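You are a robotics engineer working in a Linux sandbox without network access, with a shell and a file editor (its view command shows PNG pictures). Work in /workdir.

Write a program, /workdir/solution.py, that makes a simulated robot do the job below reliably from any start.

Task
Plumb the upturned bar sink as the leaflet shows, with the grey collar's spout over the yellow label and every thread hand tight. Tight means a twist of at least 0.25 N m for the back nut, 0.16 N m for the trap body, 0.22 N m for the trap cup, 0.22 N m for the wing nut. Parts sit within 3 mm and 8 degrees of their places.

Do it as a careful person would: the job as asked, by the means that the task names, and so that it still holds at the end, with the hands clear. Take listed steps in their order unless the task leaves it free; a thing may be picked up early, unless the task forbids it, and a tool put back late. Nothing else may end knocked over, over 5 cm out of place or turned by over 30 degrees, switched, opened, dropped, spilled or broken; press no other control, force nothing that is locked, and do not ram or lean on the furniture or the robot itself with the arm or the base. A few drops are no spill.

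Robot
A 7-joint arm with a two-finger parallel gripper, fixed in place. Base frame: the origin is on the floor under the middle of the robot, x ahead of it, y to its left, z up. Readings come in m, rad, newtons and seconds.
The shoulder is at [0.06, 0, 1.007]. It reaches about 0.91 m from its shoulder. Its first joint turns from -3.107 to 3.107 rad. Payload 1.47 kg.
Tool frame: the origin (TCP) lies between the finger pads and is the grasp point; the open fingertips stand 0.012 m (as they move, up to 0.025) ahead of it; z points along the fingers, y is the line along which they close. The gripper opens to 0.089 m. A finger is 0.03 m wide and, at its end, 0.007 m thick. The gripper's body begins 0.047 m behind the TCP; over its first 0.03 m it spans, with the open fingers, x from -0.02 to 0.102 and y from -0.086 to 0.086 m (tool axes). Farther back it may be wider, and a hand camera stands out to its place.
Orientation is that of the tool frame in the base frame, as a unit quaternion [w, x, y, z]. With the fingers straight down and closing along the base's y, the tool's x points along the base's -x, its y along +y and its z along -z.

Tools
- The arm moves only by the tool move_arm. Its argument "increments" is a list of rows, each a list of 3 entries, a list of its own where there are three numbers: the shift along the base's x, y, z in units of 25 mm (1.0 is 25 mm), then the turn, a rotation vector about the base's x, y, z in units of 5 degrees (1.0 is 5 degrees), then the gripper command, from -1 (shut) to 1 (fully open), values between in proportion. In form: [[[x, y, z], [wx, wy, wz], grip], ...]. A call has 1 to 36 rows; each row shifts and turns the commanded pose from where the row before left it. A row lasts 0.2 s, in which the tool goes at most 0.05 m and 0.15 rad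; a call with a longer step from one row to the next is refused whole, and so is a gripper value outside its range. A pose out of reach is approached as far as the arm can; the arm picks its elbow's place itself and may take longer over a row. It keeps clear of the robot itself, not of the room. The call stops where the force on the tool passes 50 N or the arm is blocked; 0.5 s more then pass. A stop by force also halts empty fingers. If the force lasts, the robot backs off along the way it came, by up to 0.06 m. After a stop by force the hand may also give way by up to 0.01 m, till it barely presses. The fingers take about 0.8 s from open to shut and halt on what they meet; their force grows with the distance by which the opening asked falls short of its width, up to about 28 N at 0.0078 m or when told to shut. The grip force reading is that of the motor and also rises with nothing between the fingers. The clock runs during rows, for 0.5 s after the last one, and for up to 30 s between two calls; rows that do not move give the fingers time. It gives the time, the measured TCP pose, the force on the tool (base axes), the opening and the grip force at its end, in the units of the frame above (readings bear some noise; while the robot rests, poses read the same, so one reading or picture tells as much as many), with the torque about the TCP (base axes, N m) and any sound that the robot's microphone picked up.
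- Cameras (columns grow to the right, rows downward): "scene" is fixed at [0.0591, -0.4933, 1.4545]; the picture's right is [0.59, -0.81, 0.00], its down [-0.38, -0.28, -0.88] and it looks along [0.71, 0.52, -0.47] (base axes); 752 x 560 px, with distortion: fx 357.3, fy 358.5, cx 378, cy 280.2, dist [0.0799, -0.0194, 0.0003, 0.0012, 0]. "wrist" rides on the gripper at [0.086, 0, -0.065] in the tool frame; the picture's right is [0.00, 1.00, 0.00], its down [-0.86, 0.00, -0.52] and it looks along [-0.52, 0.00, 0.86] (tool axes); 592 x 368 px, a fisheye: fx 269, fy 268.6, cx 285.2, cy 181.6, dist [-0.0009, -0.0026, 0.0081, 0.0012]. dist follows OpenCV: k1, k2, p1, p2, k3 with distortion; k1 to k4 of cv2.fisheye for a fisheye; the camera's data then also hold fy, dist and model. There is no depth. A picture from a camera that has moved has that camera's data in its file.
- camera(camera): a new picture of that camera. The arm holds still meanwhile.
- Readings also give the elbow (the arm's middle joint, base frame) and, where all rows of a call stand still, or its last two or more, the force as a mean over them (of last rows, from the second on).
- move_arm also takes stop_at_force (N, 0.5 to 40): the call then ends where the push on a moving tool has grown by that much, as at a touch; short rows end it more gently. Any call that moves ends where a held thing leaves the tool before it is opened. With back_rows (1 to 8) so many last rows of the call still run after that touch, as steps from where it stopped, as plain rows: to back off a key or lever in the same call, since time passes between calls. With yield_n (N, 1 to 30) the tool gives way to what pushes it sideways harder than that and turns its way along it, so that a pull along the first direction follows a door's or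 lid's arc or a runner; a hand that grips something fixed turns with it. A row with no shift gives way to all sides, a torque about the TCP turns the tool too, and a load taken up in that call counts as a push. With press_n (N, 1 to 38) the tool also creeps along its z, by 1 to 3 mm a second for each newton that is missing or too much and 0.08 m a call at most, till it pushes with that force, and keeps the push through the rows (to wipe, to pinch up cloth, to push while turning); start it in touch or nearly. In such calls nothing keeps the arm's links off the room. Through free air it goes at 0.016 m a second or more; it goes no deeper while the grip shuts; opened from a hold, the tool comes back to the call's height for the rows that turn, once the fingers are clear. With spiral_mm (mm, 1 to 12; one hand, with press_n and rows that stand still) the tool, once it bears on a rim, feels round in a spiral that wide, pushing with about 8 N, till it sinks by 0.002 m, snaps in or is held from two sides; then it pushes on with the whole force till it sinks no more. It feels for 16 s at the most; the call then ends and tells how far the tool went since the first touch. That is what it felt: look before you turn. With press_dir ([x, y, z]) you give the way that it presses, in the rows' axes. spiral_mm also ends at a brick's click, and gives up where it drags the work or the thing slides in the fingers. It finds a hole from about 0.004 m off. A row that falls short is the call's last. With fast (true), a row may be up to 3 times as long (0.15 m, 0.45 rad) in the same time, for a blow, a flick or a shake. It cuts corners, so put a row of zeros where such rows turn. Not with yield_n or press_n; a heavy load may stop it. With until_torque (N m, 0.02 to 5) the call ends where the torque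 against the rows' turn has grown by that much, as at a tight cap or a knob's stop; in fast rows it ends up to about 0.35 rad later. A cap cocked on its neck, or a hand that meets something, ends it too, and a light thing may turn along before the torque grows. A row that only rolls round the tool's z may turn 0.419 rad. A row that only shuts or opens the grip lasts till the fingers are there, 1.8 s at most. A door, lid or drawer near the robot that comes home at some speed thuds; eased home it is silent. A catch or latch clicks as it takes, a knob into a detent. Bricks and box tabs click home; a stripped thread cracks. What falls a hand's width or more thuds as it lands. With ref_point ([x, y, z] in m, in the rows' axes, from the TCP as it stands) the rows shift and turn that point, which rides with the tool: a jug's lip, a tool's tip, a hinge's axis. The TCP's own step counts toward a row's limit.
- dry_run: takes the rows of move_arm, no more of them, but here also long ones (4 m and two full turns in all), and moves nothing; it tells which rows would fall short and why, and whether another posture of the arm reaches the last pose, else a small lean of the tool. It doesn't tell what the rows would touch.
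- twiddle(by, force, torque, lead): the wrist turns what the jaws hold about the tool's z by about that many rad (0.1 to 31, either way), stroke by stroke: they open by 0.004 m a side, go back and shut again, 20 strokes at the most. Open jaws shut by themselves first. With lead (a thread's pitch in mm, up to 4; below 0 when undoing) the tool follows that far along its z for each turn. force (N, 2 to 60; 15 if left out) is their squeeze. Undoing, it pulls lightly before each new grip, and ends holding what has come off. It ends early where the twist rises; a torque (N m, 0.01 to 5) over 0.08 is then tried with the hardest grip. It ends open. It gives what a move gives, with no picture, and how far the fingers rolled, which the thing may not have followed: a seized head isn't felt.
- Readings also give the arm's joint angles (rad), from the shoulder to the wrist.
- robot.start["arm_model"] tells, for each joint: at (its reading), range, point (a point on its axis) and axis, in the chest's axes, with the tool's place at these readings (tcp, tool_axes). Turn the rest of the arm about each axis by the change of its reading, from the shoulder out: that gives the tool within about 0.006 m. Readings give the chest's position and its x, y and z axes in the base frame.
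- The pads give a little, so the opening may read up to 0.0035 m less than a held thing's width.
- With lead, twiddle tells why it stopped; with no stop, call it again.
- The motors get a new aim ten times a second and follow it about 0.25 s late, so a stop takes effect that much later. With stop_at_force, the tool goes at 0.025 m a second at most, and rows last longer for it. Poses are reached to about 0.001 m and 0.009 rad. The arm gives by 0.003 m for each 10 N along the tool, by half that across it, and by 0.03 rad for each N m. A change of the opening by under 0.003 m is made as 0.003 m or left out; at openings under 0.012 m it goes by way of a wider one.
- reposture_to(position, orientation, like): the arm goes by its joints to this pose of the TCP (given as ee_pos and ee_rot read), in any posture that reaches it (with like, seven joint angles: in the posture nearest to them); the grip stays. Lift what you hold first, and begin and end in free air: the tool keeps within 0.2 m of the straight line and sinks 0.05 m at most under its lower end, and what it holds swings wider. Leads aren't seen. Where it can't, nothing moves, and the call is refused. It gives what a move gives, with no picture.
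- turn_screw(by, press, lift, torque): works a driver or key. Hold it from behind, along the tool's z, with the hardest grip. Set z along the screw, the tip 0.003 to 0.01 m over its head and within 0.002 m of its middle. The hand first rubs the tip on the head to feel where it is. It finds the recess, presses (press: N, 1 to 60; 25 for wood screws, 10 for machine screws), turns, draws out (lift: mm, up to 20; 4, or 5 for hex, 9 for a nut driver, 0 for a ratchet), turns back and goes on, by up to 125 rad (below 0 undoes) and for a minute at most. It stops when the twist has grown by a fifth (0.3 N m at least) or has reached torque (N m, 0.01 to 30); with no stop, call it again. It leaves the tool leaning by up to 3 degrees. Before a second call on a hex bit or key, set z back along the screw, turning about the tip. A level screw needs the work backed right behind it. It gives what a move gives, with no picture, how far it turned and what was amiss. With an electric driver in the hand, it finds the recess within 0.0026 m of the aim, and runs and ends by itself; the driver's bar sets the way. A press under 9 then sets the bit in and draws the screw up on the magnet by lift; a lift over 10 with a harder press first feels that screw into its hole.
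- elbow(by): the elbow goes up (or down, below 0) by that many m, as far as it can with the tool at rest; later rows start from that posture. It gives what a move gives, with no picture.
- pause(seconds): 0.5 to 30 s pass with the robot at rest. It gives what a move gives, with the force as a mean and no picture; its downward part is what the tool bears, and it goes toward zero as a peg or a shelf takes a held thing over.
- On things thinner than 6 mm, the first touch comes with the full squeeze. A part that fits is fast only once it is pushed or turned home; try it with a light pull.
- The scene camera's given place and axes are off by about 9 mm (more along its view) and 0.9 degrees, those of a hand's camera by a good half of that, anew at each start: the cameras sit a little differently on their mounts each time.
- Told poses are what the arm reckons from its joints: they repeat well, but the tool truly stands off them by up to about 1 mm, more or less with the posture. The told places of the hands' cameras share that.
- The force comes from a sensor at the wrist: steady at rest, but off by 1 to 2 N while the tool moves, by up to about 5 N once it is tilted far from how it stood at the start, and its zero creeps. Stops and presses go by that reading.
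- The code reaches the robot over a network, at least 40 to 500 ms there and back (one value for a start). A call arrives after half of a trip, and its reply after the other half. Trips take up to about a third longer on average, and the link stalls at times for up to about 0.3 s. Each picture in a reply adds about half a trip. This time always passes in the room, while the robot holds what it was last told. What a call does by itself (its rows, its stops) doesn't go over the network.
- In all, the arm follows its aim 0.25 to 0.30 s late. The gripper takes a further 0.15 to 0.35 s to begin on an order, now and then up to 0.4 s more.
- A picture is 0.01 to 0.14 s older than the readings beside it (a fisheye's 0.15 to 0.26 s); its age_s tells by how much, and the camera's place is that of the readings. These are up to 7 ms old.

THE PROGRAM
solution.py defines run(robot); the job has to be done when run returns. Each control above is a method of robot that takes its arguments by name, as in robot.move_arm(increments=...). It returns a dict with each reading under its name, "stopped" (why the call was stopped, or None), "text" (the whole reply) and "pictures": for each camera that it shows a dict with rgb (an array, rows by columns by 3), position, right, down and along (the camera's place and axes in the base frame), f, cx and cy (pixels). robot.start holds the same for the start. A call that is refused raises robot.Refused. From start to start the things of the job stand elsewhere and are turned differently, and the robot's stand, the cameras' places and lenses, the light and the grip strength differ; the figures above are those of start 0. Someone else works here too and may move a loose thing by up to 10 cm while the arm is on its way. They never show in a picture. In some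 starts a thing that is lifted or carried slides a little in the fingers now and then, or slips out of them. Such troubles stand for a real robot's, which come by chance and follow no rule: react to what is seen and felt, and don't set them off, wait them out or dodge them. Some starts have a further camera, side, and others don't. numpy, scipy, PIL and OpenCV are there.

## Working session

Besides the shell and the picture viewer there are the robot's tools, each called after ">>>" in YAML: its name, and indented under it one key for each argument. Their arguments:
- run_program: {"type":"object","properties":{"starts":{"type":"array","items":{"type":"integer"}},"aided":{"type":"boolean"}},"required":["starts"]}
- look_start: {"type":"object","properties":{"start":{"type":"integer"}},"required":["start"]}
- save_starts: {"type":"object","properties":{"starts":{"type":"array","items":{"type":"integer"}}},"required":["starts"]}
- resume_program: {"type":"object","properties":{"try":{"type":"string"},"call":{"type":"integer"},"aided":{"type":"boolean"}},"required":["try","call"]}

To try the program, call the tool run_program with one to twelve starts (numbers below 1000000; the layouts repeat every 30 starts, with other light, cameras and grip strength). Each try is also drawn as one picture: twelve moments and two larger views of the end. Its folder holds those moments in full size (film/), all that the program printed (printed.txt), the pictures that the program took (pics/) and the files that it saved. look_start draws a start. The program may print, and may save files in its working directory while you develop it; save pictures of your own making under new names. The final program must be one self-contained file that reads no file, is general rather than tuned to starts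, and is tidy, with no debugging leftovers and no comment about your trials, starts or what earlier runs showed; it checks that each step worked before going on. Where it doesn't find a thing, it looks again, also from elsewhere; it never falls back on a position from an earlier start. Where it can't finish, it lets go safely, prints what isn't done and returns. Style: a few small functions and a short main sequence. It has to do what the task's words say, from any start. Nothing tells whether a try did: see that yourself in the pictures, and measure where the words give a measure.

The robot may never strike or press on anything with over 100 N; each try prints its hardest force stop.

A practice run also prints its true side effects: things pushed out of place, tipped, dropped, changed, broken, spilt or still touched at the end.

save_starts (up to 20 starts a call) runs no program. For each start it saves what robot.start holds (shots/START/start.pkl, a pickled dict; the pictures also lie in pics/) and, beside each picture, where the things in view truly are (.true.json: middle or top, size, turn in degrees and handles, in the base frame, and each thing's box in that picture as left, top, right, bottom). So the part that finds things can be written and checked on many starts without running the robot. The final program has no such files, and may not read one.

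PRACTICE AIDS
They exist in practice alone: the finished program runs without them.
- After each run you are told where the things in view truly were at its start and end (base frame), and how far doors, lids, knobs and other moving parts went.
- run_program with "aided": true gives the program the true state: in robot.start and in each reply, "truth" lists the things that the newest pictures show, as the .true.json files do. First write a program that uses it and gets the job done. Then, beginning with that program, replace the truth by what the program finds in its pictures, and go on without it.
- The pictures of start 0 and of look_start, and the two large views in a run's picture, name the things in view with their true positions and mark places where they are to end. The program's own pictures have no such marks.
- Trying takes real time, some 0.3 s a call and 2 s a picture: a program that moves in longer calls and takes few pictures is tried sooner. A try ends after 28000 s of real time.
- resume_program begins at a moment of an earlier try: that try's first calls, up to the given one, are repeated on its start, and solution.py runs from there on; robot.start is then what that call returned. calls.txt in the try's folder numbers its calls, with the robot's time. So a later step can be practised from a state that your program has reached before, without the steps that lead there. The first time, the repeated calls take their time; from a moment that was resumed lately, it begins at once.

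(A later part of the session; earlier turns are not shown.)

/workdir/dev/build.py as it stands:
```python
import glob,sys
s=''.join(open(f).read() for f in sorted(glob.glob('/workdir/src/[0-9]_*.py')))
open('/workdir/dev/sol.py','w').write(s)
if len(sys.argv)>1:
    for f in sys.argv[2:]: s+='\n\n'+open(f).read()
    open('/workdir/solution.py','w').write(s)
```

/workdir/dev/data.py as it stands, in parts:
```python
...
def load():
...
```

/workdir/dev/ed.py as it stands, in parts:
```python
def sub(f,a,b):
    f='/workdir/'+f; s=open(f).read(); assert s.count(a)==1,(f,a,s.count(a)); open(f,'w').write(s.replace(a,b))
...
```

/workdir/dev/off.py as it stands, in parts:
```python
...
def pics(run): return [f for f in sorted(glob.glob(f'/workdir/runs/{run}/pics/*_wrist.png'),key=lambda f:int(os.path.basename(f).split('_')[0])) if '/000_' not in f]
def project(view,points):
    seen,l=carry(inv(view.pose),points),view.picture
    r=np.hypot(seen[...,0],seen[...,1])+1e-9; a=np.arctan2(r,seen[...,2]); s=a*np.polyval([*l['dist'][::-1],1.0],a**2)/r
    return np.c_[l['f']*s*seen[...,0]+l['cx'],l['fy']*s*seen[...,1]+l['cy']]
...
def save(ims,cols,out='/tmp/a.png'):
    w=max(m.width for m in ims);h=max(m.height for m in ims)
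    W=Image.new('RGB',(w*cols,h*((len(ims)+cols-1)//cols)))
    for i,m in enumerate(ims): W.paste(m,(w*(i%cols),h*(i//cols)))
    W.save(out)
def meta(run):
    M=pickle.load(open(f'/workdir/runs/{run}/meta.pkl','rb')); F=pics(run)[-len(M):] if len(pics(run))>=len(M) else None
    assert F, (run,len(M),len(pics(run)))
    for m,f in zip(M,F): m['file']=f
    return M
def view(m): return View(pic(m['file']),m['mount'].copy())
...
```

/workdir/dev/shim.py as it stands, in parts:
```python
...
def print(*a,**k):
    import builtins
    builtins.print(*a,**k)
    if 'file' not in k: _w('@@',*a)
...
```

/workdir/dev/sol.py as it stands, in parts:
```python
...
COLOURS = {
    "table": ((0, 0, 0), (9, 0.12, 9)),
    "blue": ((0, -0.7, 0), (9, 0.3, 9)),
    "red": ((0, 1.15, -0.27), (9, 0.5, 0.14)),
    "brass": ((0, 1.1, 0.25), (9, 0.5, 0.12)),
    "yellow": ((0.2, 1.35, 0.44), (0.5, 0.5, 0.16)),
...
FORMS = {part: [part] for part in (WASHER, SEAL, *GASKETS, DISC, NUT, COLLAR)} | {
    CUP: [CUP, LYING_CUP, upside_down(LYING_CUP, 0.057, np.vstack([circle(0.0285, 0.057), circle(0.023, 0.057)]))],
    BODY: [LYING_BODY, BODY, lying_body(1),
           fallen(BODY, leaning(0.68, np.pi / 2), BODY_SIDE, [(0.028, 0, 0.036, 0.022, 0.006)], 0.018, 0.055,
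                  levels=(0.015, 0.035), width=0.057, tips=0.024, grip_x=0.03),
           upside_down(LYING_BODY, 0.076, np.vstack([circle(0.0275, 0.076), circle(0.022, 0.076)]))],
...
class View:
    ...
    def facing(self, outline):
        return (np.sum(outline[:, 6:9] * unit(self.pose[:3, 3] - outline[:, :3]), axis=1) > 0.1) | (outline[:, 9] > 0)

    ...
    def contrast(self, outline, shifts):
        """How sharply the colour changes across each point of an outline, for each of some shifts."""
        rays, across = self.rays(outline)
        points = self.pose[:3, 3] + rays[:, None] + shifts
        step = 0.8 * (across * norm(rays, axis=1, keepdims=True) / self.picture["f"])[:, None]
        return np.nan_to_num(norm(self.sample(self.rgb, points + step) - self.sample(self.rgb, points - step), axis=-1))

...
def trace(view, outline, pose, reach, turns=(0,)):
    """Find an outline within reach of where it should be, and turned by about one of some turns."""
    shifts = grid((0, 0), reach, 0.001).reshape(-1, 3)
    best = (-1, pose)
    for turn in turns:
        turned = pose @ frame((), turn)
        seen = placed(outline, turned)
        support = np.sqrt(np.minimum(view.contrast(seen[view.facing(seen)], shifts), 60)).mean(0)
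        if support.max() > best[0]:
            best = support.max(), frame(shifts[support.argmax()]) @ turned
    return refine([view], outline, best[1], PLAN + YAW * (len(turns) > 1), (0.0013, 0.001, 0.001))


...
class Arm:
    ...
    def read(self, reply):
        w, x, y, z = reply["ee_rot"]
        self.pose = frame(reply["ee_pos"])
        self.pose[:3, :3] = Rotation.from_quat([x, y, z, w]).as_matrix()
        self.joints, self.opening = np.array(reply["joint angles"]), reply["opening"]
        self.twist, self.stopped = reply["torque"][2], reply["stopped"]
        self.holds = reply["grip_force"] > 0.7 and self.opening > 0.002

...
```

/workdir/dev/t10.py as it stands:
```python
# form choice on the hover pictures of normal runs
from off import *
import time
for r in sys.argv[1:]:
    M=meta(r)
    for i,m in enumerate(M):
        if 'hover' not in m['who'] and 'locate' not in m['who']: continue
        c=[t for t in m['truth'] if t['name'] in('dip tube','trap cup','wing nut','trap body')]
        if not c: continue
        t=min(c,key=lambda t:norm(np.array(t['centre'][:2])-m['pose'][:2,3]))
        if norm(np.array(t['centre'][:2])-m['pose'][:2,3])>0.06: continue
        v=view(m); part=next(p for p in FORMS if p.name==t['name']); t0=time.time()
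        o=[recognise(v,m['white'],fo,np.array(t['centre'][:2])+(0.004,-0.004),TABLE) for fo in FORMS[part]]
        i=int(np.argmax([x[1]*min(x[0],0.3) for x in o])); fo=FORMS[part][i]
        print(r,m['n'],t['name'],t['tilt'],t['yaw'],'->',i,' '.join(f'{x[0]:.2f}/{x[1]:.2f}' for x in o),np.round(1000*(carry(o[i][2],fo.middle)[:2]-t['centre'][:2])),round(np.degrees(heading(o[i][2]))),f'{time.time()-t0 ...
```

```bash
cd /workdir/dev; cat ed.py; cat > /tmp/p.py <<'E'
from ed import *
sub('2_sight',"""        support = np.sqrt(np.minimum(view.contrast(seen[view.facing(seen)], shifts), 60)).mean(0)
""","""        facing = view.facing(seen)
        support = facing @ np.sqrt(np.minimum(view.contrast(seen, shifts), 60)) / max(facing.sum(), 1)
""")
E
PYTHONPATH=. python3 /tmp/p.py; cd ..; python3 dev/build.py; cd dev;  python3 t10.py 037_start151 037_start150 037_start152 037_start153 037_start154 037_start155 034_start120 034_start121 034_start124 034_start132 2>&1 | tail -40
```

```text
def sub(f,a,b):
    f='/workdir/'+f; s=open(f).read(); assert s.count(a)==1,(f,a,s.count(a)); open(f,'w').write(s.replace(a,b))
def between(f,a,b,new):
    f='/workdir/'+f; s=open(f).read(); i=s.index(a); j=s.index(b,i+1) if b else len(s); open(f,'w').write(s[:i]+new+s[j:])
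Traceback (most recent call last):
  File "/workdir/dev/t10.py", line 13, in <module>
    o=[recognise(v,m['white'],fo,np.array(t['centre'][:2])+(0.004,-0.004),TABLE) for fo in FORMS[part]]
       ~~~~~~~~~^^^^^^^^^^^^^^^^^^^^^^^^^^^^^^^^^^^^^^^^^^^^^^^^^^^^^^^^^^^^^^^^
  File "/workdir/dev/sol.py", line 461, in recognise
    pose, share = trace(view, outline, pose, 0.007, turns)
                  ~~~~~^^^^^^^^^^^^^^^^^^^^^^^^^^^^^^^^^^^
  File "/workdir/dev/sol.py", line 403, in trace
    support = np.sqrt(np.minimum(view.contrast(seen[view.facing(seen)], shifts), 60)).mean(0)
                                 ~~~~~~~~~~~~~^^^^^^^^^^^^^^^^^^^^^^^^^^^^^^^^^
  File "/workdir/dev/sol.py", line 358, in contrast
    return np.nan_to_num(norm(self.sample(self.rgb, points + step) - self.sample(self.rgb, points - step), axis=-1))
                              ~~~~~~~~~~~^^^^^^^^^^^^^^^^^^^^^^^^^
  File "/workdir/dev/sol.py", line 342, in sample
    return cv2.remap(image, columns, rows, cv2.INTER_LINEAR, borderValue=(np.nan,) * 3)
           ~~~~~~~~~^^^^^^^^^^^^^^^^^^^^^^^^^^^^^^^^^^^^^^^^^^^^^^^^^^^^^^^^^^^^^^^^^^^
cv2.error: OpenCV(4.12.0) /io/opencv/modules/imgproc/src/imgwarp.cpp:1703: error: (-215:Assertion failed) !_map1.empty() in function 'remap'
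Traceback (most recent call last):
  File "/tmp/p.py", line 2, in <module>
    sub('2_sight',"""        support = np.sqrt(np.minimum(view.contrast(seen[view.facing(seen)], shifts), 60)).mean(0)
    ~~~^^^^^^^^^^^^^^^^^^^^^^^^^^^^^^^^^^^^^^^^^^^^^^^^^^^^^^^^^^^^^^^^^^^^^^^^^^^^^^^^^^^^^^^^^^^^^^^^^^^^^^^^^^^^^^^
  File "/workdir/dev/ed.py", line 2, in sub
    f='/workdir/'+f; s=open(f).read(); assert s.count(a)==1,(f,a,s.count(a)); open(f,'w').write(s.replace(a,b))
                       ~~~~^^^
FileNotFoundError: [Errno 2] No such file or directory: '/workdir/2_sight'
```

```bash
cd /workdir/dev; cat > ed.py <<'E'
import glob
def _f(f): return glob.glob(f'/workdir/src/{f}*')[0] if not f.startswith(('src/','dev/')) else '/workdir/'+f
def sub(f,a,b):
    f=_f(f); s=open(f).read(); assert s.count(a)==1,(f,a,s.count(a)); open(f,'w').write(s.replace(a,b))
def between(f,a,b,new):
    f=_f(f); s=open(f).read(); i=s.index(a); j=s.index(b,i+1) if b else len(s); open(f,'w').write(s[:i]+new+s[j:])
E
PYTHONPATH=. python3 /tmp/p.py; cd ..; python3 dev/build.py; cd dev;  python3 t10.py 037_start151 037_start150 037_start152 037_start153 037_start154 037_start155 034_start120 034_start121 034_start124 034_start132 2>&1 | tail -40
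```

```text
037_start151 112 wing nut 0 82.0 -> 0 0.33/0.70 0.25/0.44 [ 0. -0.] 79 0.6s
037_start151 537 trap body 90 -93.0 -> 0 0.49/0.57 0.35/0.27 0.43/0.41 0.39/0.22 0.30/0.26 [-7. 16.] -4 2.8s
037_start151 563 trap body 0 -111.0 -> 2 0.45/0.21 0.47/0.29 0.46/0.38 0.43/0.24 0.37/0.36 [14. -9.] 66 3.0s
037_start151 668 dip tube 0 -28.0 -> 0 0.31/0.90 0.38/0.40 [ 0. -0.] 0 0.3s
037_start151 708 trap cup 0 150.0 -> 0 0.54/0.74 0.59/0.30 0.62/0.18 [ 1. -0.] 0 0.7s
037_start151 738 trap cup 0 74.0 -> 0 0.51/0.62 0.58/0.31 0.60/0.20 [1. 0.] 0 0.7s
037_start150 145 wing nut 0 23.0 -> 0 0.34/0.67 0.26/0.48 [0. 0.] 24 0.7s
037_start150 173 wing nut 0 26.0 -> 0 0.28/0.70 0.25/0.49 [ 0. -0.] 24 0.6s
037_start152 116 wing nut 0 54.0 -> 0 0.33/0.68 0.27/0.57 [0. 1.] 52 0.6s
037_start153 120 wing nut 0 -19.0 -> 0 0.28/0.67 0.22/0.53 [-1.  1.] 161 0.7s
037_start154 150 wing nut 0 115.0 -> 0 0.31/0.54 0.25/0.63 [1. 0.] 115 0.7s
037_start154 172 wing nut 0 -57.0 -> 0 0.42/0.70 0.30/0.24 [ 1. -1.] 120 0.7s
037_start155 113 wing nut 0 -100.0 -> 0 0.35/0.65 0.28/0.54 [-1. -1.] 77 0.7s
034_start120 128 wing nut 0 23.0 -> 0 0.27/0.68 0.23/0.47 [1. 1.] 21 0.7s
034_start120 449 trap body 90 11.0 -> 0 0.70/0.53 0.55/0.21 0.64/0.27 0.64/0.20 0.51/0.28 [-13. -11.] 101 3.2s
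034_start120 480 trap body 90 0.0 -> 0 0.55/0.52 0.45/0.20 0.47/0.43 0.54/0.26 0.38/0.15 [-15.  -8.] 89 3.2s
034_start120 507 trap body 0 -138.0 -> 1 0.45/0.18 0.48/0.71 0.46/0.38 0.43/0.26 0.40/0.44 [-9. 12.] 41 3.2s
034_start121 132 wing nut 0 82.0 -> 0 0.36/0.66 0.30/0.35 [-0.  1.] 81 0.7s
034_start121 479 trap body 90 -93.0 -> 0 0.54/0.63 0.38/0.26 0.47/0.40 0.45/0.26 0.33/0.26 [-8. 17.] -4 3.1s
034_start121 545 trap body 0 -114.0 -> 4 0.45/0.32 0.48/0.31 0.45/0.27 0.41/0.22 0.40/0.34 [-8.  9.] 0 3.1s
034_start124 106 wing nut 0 115.0 -> 0 0.30/0.58 0.23/0.62 [-1. -0.] 115 0.7s
034_start124 131 wing nut 0 -61.0 -> 0 0.38/0.73 0.32/0.56 [0. 0.] 116 0.7s
034_start124 501 trap body 90 178.0 -> 0 0.56/0.57 0.41/0.27 0.49/0.44 0.48/0.39 0.35/0.20 [15.  8.] -93 3.4s
034_start132 141 wing nut 0 147.0 -> 0 0.31/0.54 0.24/0.51 [-1.  0.] 146 0.7s
034_start132 170 wing nut 0 -77.0 -> 0 0.25/0.71 0.22/0.53 [0. 0.] 102 0.8s
034_start132 510 trap body 90 -71.0 -> 0 0.55/0.49 0.45/0.22 0.46/0.40 0.51/0.27 0.38/0.17 [-13.  12.] 19 3.5s
034_start132 539 trap body 39 -119.0 -> 2 0.39/0.33 0.40/0.24 0.39/0.42 0.33/0.29 0.29/0.32 [-19.  30.] 47 3.5s
034_start132 546 trap body 90 -163.0 -> 2 0.52/0.49 0.50/0.24 0.51/0.53 0.53/0.24 0.37/0.28 [-18.   4.] -72 3.5s
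034_start132 572 trap body 90 -163.0 -> 2 0.53/0.45 0.45/0.21 0.58/0.57 0.56/0.18 0.41/0.28 [-18.   4.] -73 3.7s
034_start132 598 trap body 90 -163.0 -> 2 0.53/0.44 0.45/0.25 0.58/0.62 0.56/0.24 0.40/0.21 [-18.   4.] -73 3.7s
```

```bash
cd /workdir/dev; cat > t11.py <<'E'
from off import *
import itertools
def hovers(names):
    for r in ['037_start151','034_start120','034_start121','034_start124','034_start132']+[f'038_start{k}' for k in (2,3,4,5,6,9,10,12)]:
        if r[:3]=='038':
            M=pickle.load(open(f'/workdir/runs/{r}/meta.pkl','rb')); F=pics(r)
            k=max(i for i,m in enumerate(M) if m['pose'][2,3]>1.03); n=len(M)-k-1; M=M[-n:]
            for m,f in zip(M,F[-n:]): m['file']=f; m['who']='hover'
        else: M=meta(r)
        for m in M:
            if 'hover' not in m['who']: continue
            c=[t for t in m['truth'] if t['name'] in('dip tube','trap cup','wing nut','trap body')]
            if not c: continue
            t=min(c,key=lambda t:norm(np.array(t['centre'][:2])-m['pose'][:2,3]))
            if norm(np.array(t['centre'][:2])-m['pose'][:2,3])>(0.035 if r[:3]=='038' else 0.06) or t['name'] not in names: continue
            yield r,m,t
if __name__=='__main__':
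    ims=[]
    for r,m,t in hovers([sys.argv[1]]):
        v=view(m); col=next(p for p in FORMS if p.name==t['name']).colour
        mid,sp=COLOURS[col]; like=np.nan_to_num(np.exp(-np.sum(((v.tones-m['white']-mid)/sp)**2,-1)**2))
        c=project(v,np.array([t['centre']]))[0]; h=int(sys.argv[2]); crop=(int(c[0]-h),int(c[1]-h),int(c[0]+h),int(c[1]+h))
        a=Image.fromarray(v.picture['rgb']).crop(crop).resize((200,200)); ImageDraw.Draw(a).text((2,2),f"{r[-3:]} {m['n']} {t['tilt']} {t['yaw']}",fill='red')
        ims+=[a,Image.fromarray(np.uint8(255*like)).convert('RGB').crop(crop).resize((200,200))]
    save(ims,8)
E
python3 t11.py "trap body" 120
```

```text
(no output)
```

View /tmp/a.png

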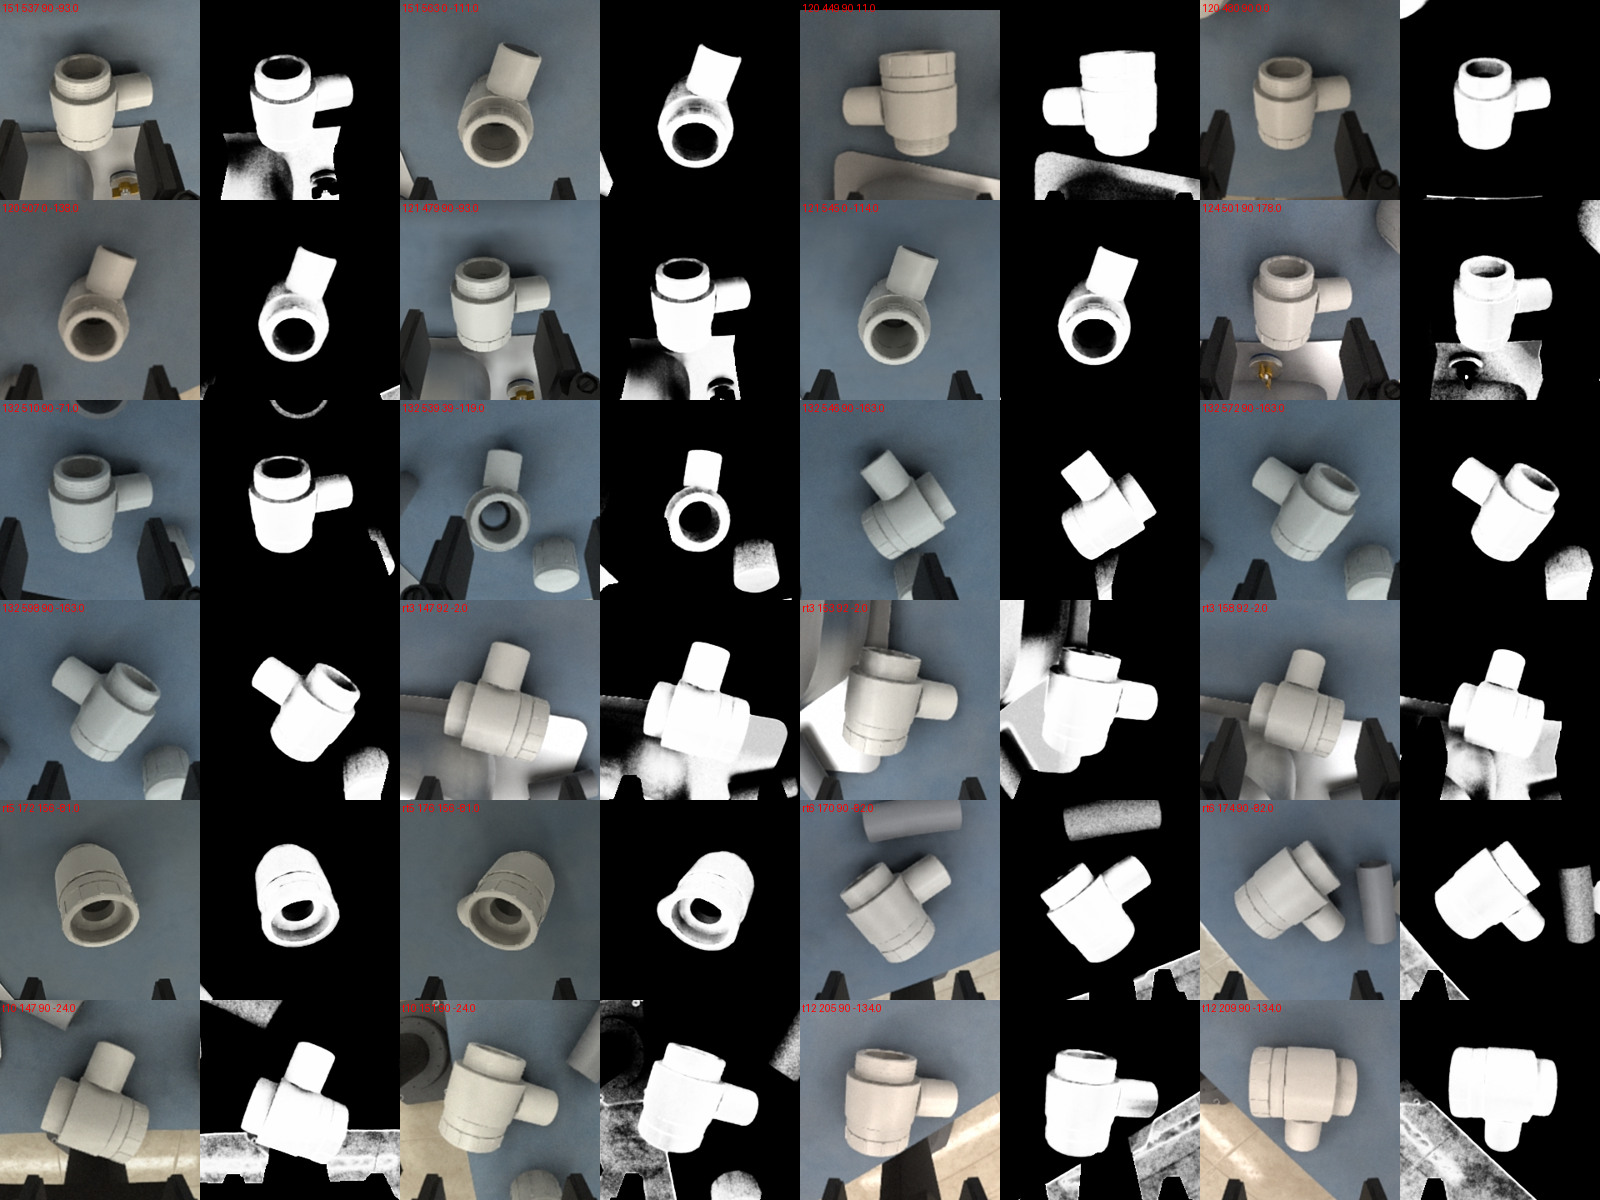

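```bash
cd /workdir/dev; python3 t11.py "trap cup" 90; cp /tmp/a.png /tmp/b.png; python3 t11.py "wing nut" 50; python3 - <<'E'
from PIL import Image
a=Image.open('/tmp/b.png');b=Image.open('/tmp/a.png')
W=Image.new('RGB',(1600,a.height+b.height)); W.paste(a,(0,0)); W.paste(b,(0,a.height)); print(W.size); W.save('/tmp/a.png')
E
```

```text
(1600, 2200)
```

View /tmp/a.png

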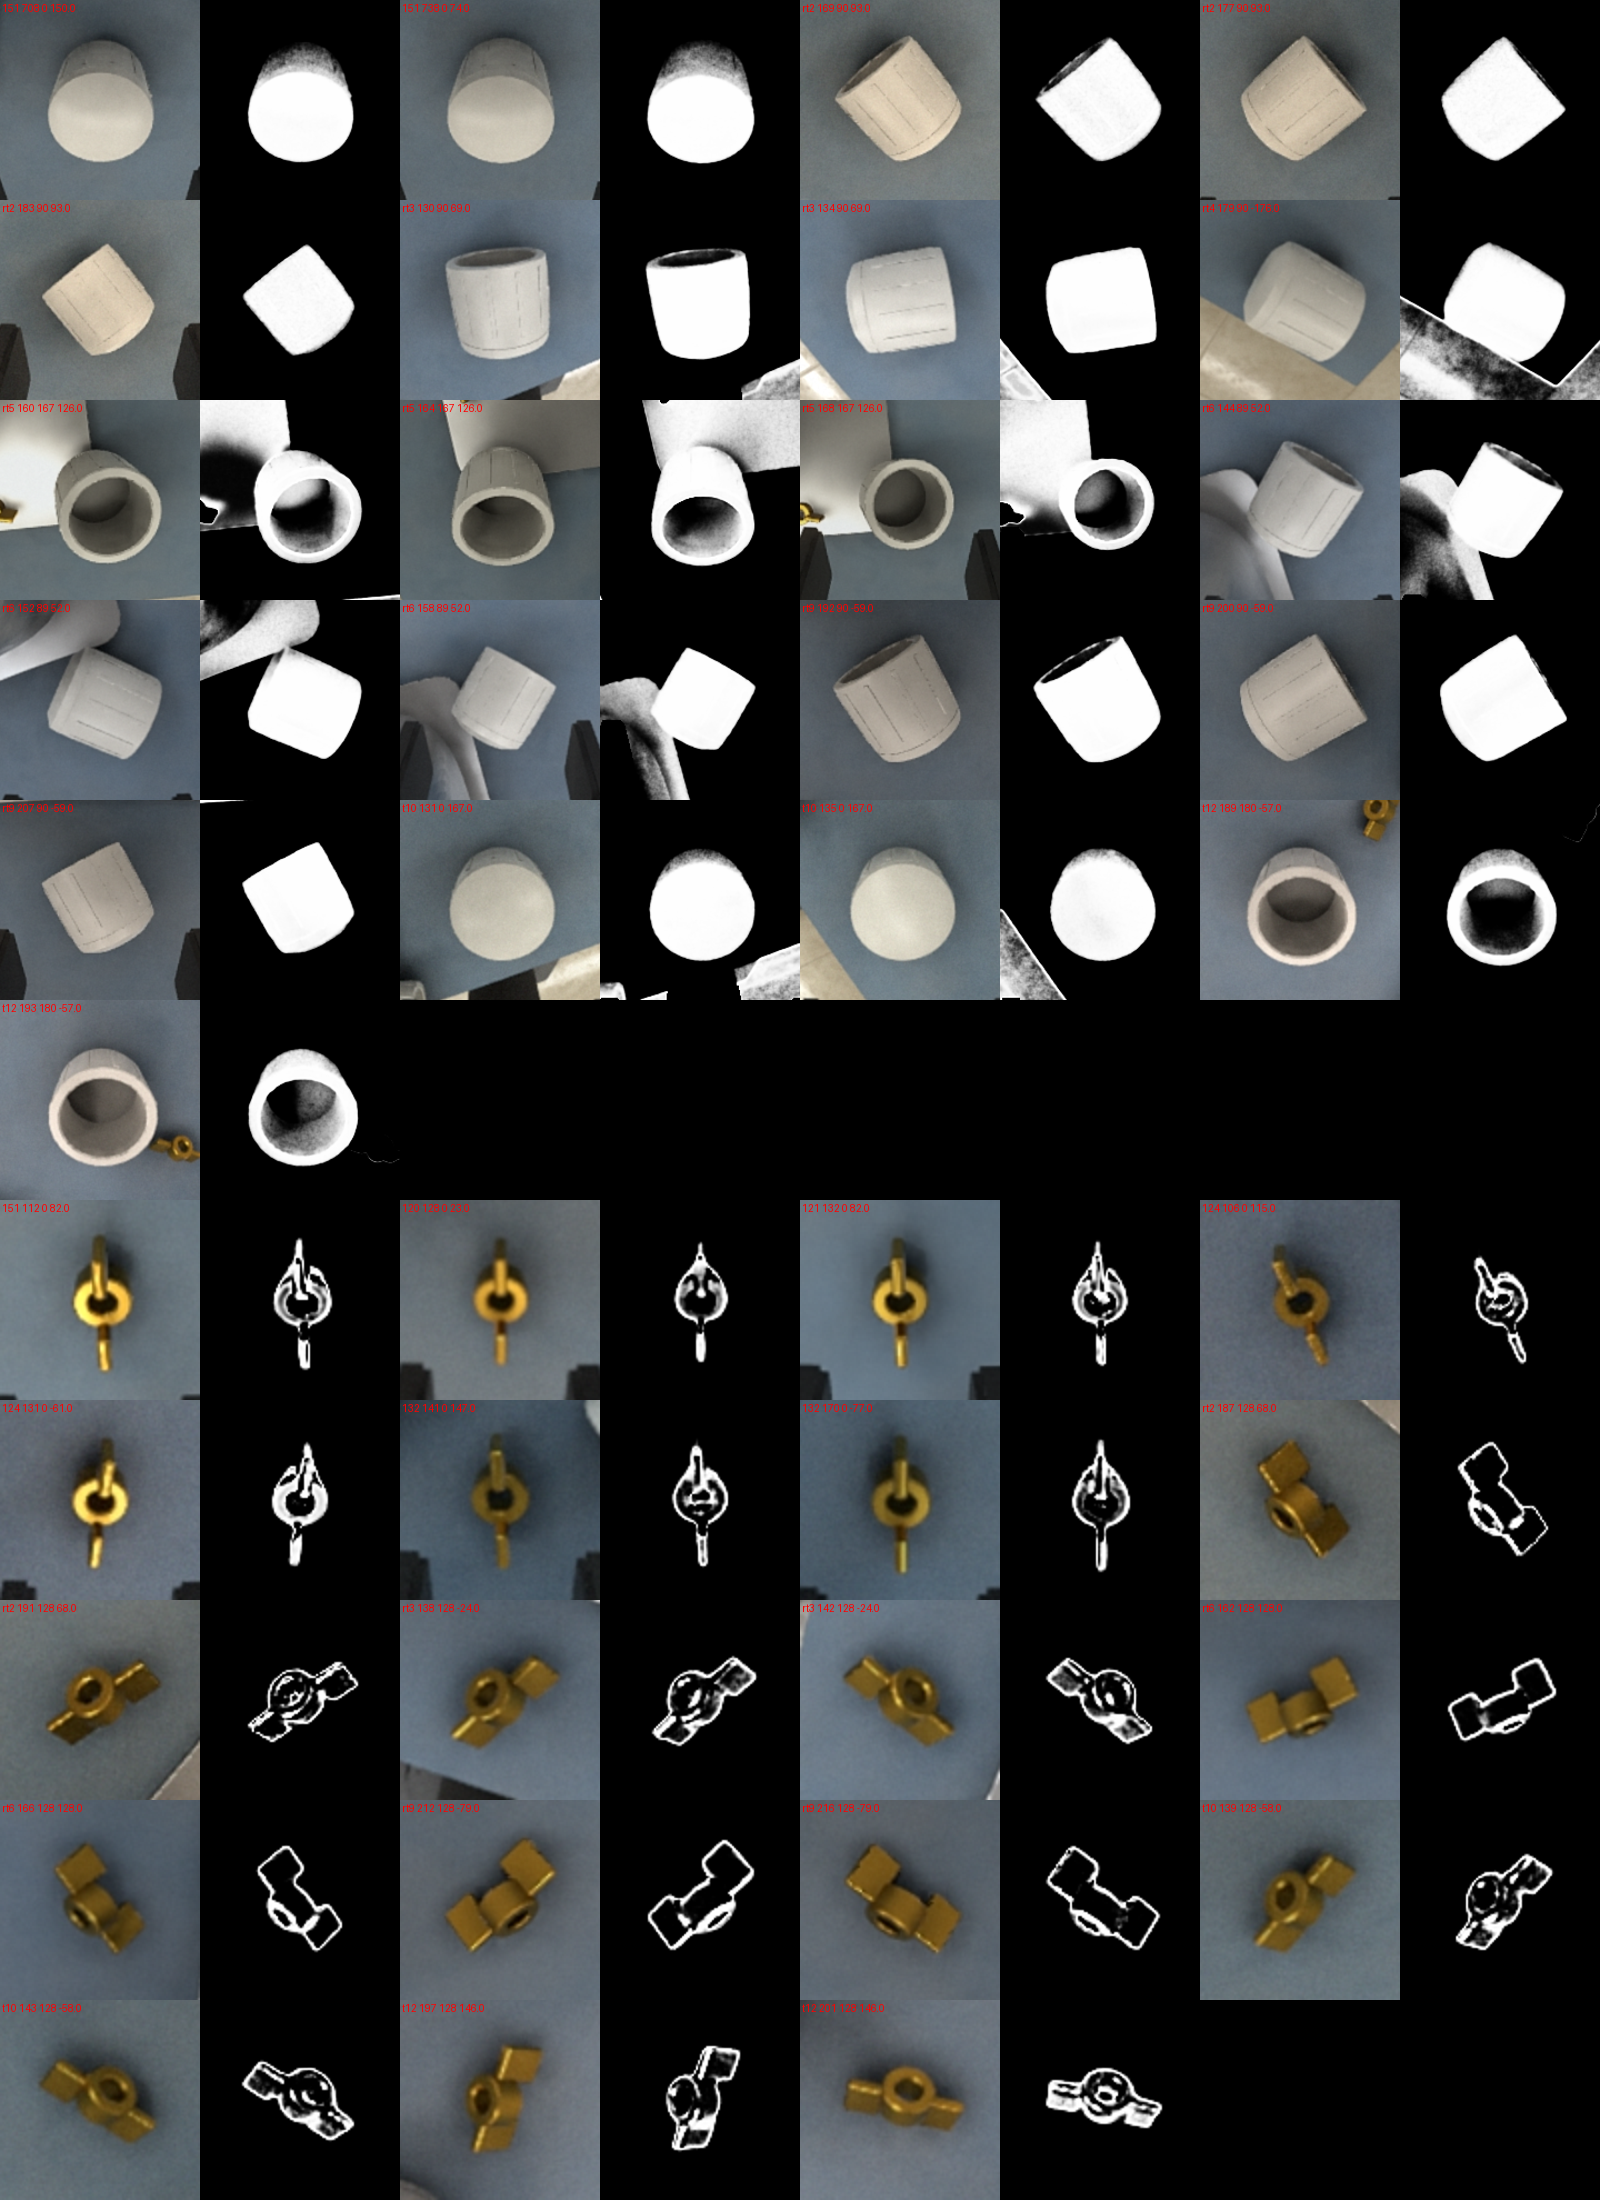

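```bash
cd /workdir/dev; python3 - <<'E'
from t11 import *
for r,m,t in hovers(['wing nut']):
    v=view(m); c=project(v,np.array([t['centre']]))[0].astype(int); T=(v.tones-m['white'])[c[1]-40:c[1]+40,c[0]-40:c[0]+40].reshape(-1,3); T=T[T[:,1]>0.8]
    print(r,t['tilt'],np.round(np.percentile(T,[10,50,90],axis=0).T,2).tolist())
E
```

```text
037_start151 0 [[-1.57, -0.16, 0.38], [0.92, 1.28, 2.0], [0.21, 0.33, 0.53]]
034_start120 0 [[-1.3, -0.06, 0.24], [0.95, 1.36, 1.86], [0.19, 0.33, 0.52]]
034_start121 0 [[-1.68, -0.27, 0.19], [0.95, 1.34, 1.76], [0.19, 0.32, 0.47]]
034_start124 0 [[-1.19, -0.52, -0.26], [0.97, 1.38, 1.68], [0.18, 0.32, 0.43]]
034_start124 0 [[-1.46, -0.02, 0.55], [0.89, 1.13, 2.05], [0.2, 0.3, 0.5]]
034_start132 0 [[-1.16, -0.53, -0.35], [0.95, 1.39, 1.66], [0.17, 0.31, 0.41]]
034_start132 0 [[-1.56, -0.44, 0.0], [0.99, 1.42, 1.79], [0.21, 0.34, 0.5]]
038_start2 128 [[-1.26, -0.83, -0.39], [0.99, 1.64, 1.97], [0.22, 0.42, 0.56]]
038_start2 128 [[-1.38, -0.87, -0.37], [1.02, 1.48, 1.88], [0.22, 0.38, 0.54]]
038_start3 128 [[-1.15, -0.66, -0.43], [1.05, 1.46, 1.71], [0.21, 0.34, 0.44]]
038_start3 128 [[-1.09, -0.59, -0.39], [1.06, 1.43, 1.68], [0.2, 0.34, 0.44]]
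038_start6 128 [[-0.91, -0.47, -0.3], [1.02, 1.54, 1.67], [0.19, 0.37, 0.43]]
038_start6 128 [[-1.06, -0.68, -0.47], [1.03, 1.57, 1.77], [0.21, 0.39, 0.47]]
038_start9 128 [[-0.71, -0.34, -0.21], [1.03, 1.57, 1.71], [0.21, 0.38, 0.44]]
038_start9 128 [[-0.79, -0.39, -0.23], [1.03, 1.59, 1.71], [0.21, 0.39, 0.44]]
038_start10 128 [[-1.05, -0.58, -0.34], [1.05, 1.45, 1.7], [0.22, 0.36, 0.46]]
038_start10 128 [[-1.05, -0.66, -0.41], [1.06, 1.44, 1.69], [0.22, 0.35, 0.46]]
038_start12 128 [[-1.08, -0.58, -0.35], [1.05, 1.45, 1.69], [0.23, 0.35, 0.45]]
038_start12 128 [[-0.93, -0.59, -0.34], [0.98, 1.31, 1.57], [0.19, 0.31, 0.4]]
```

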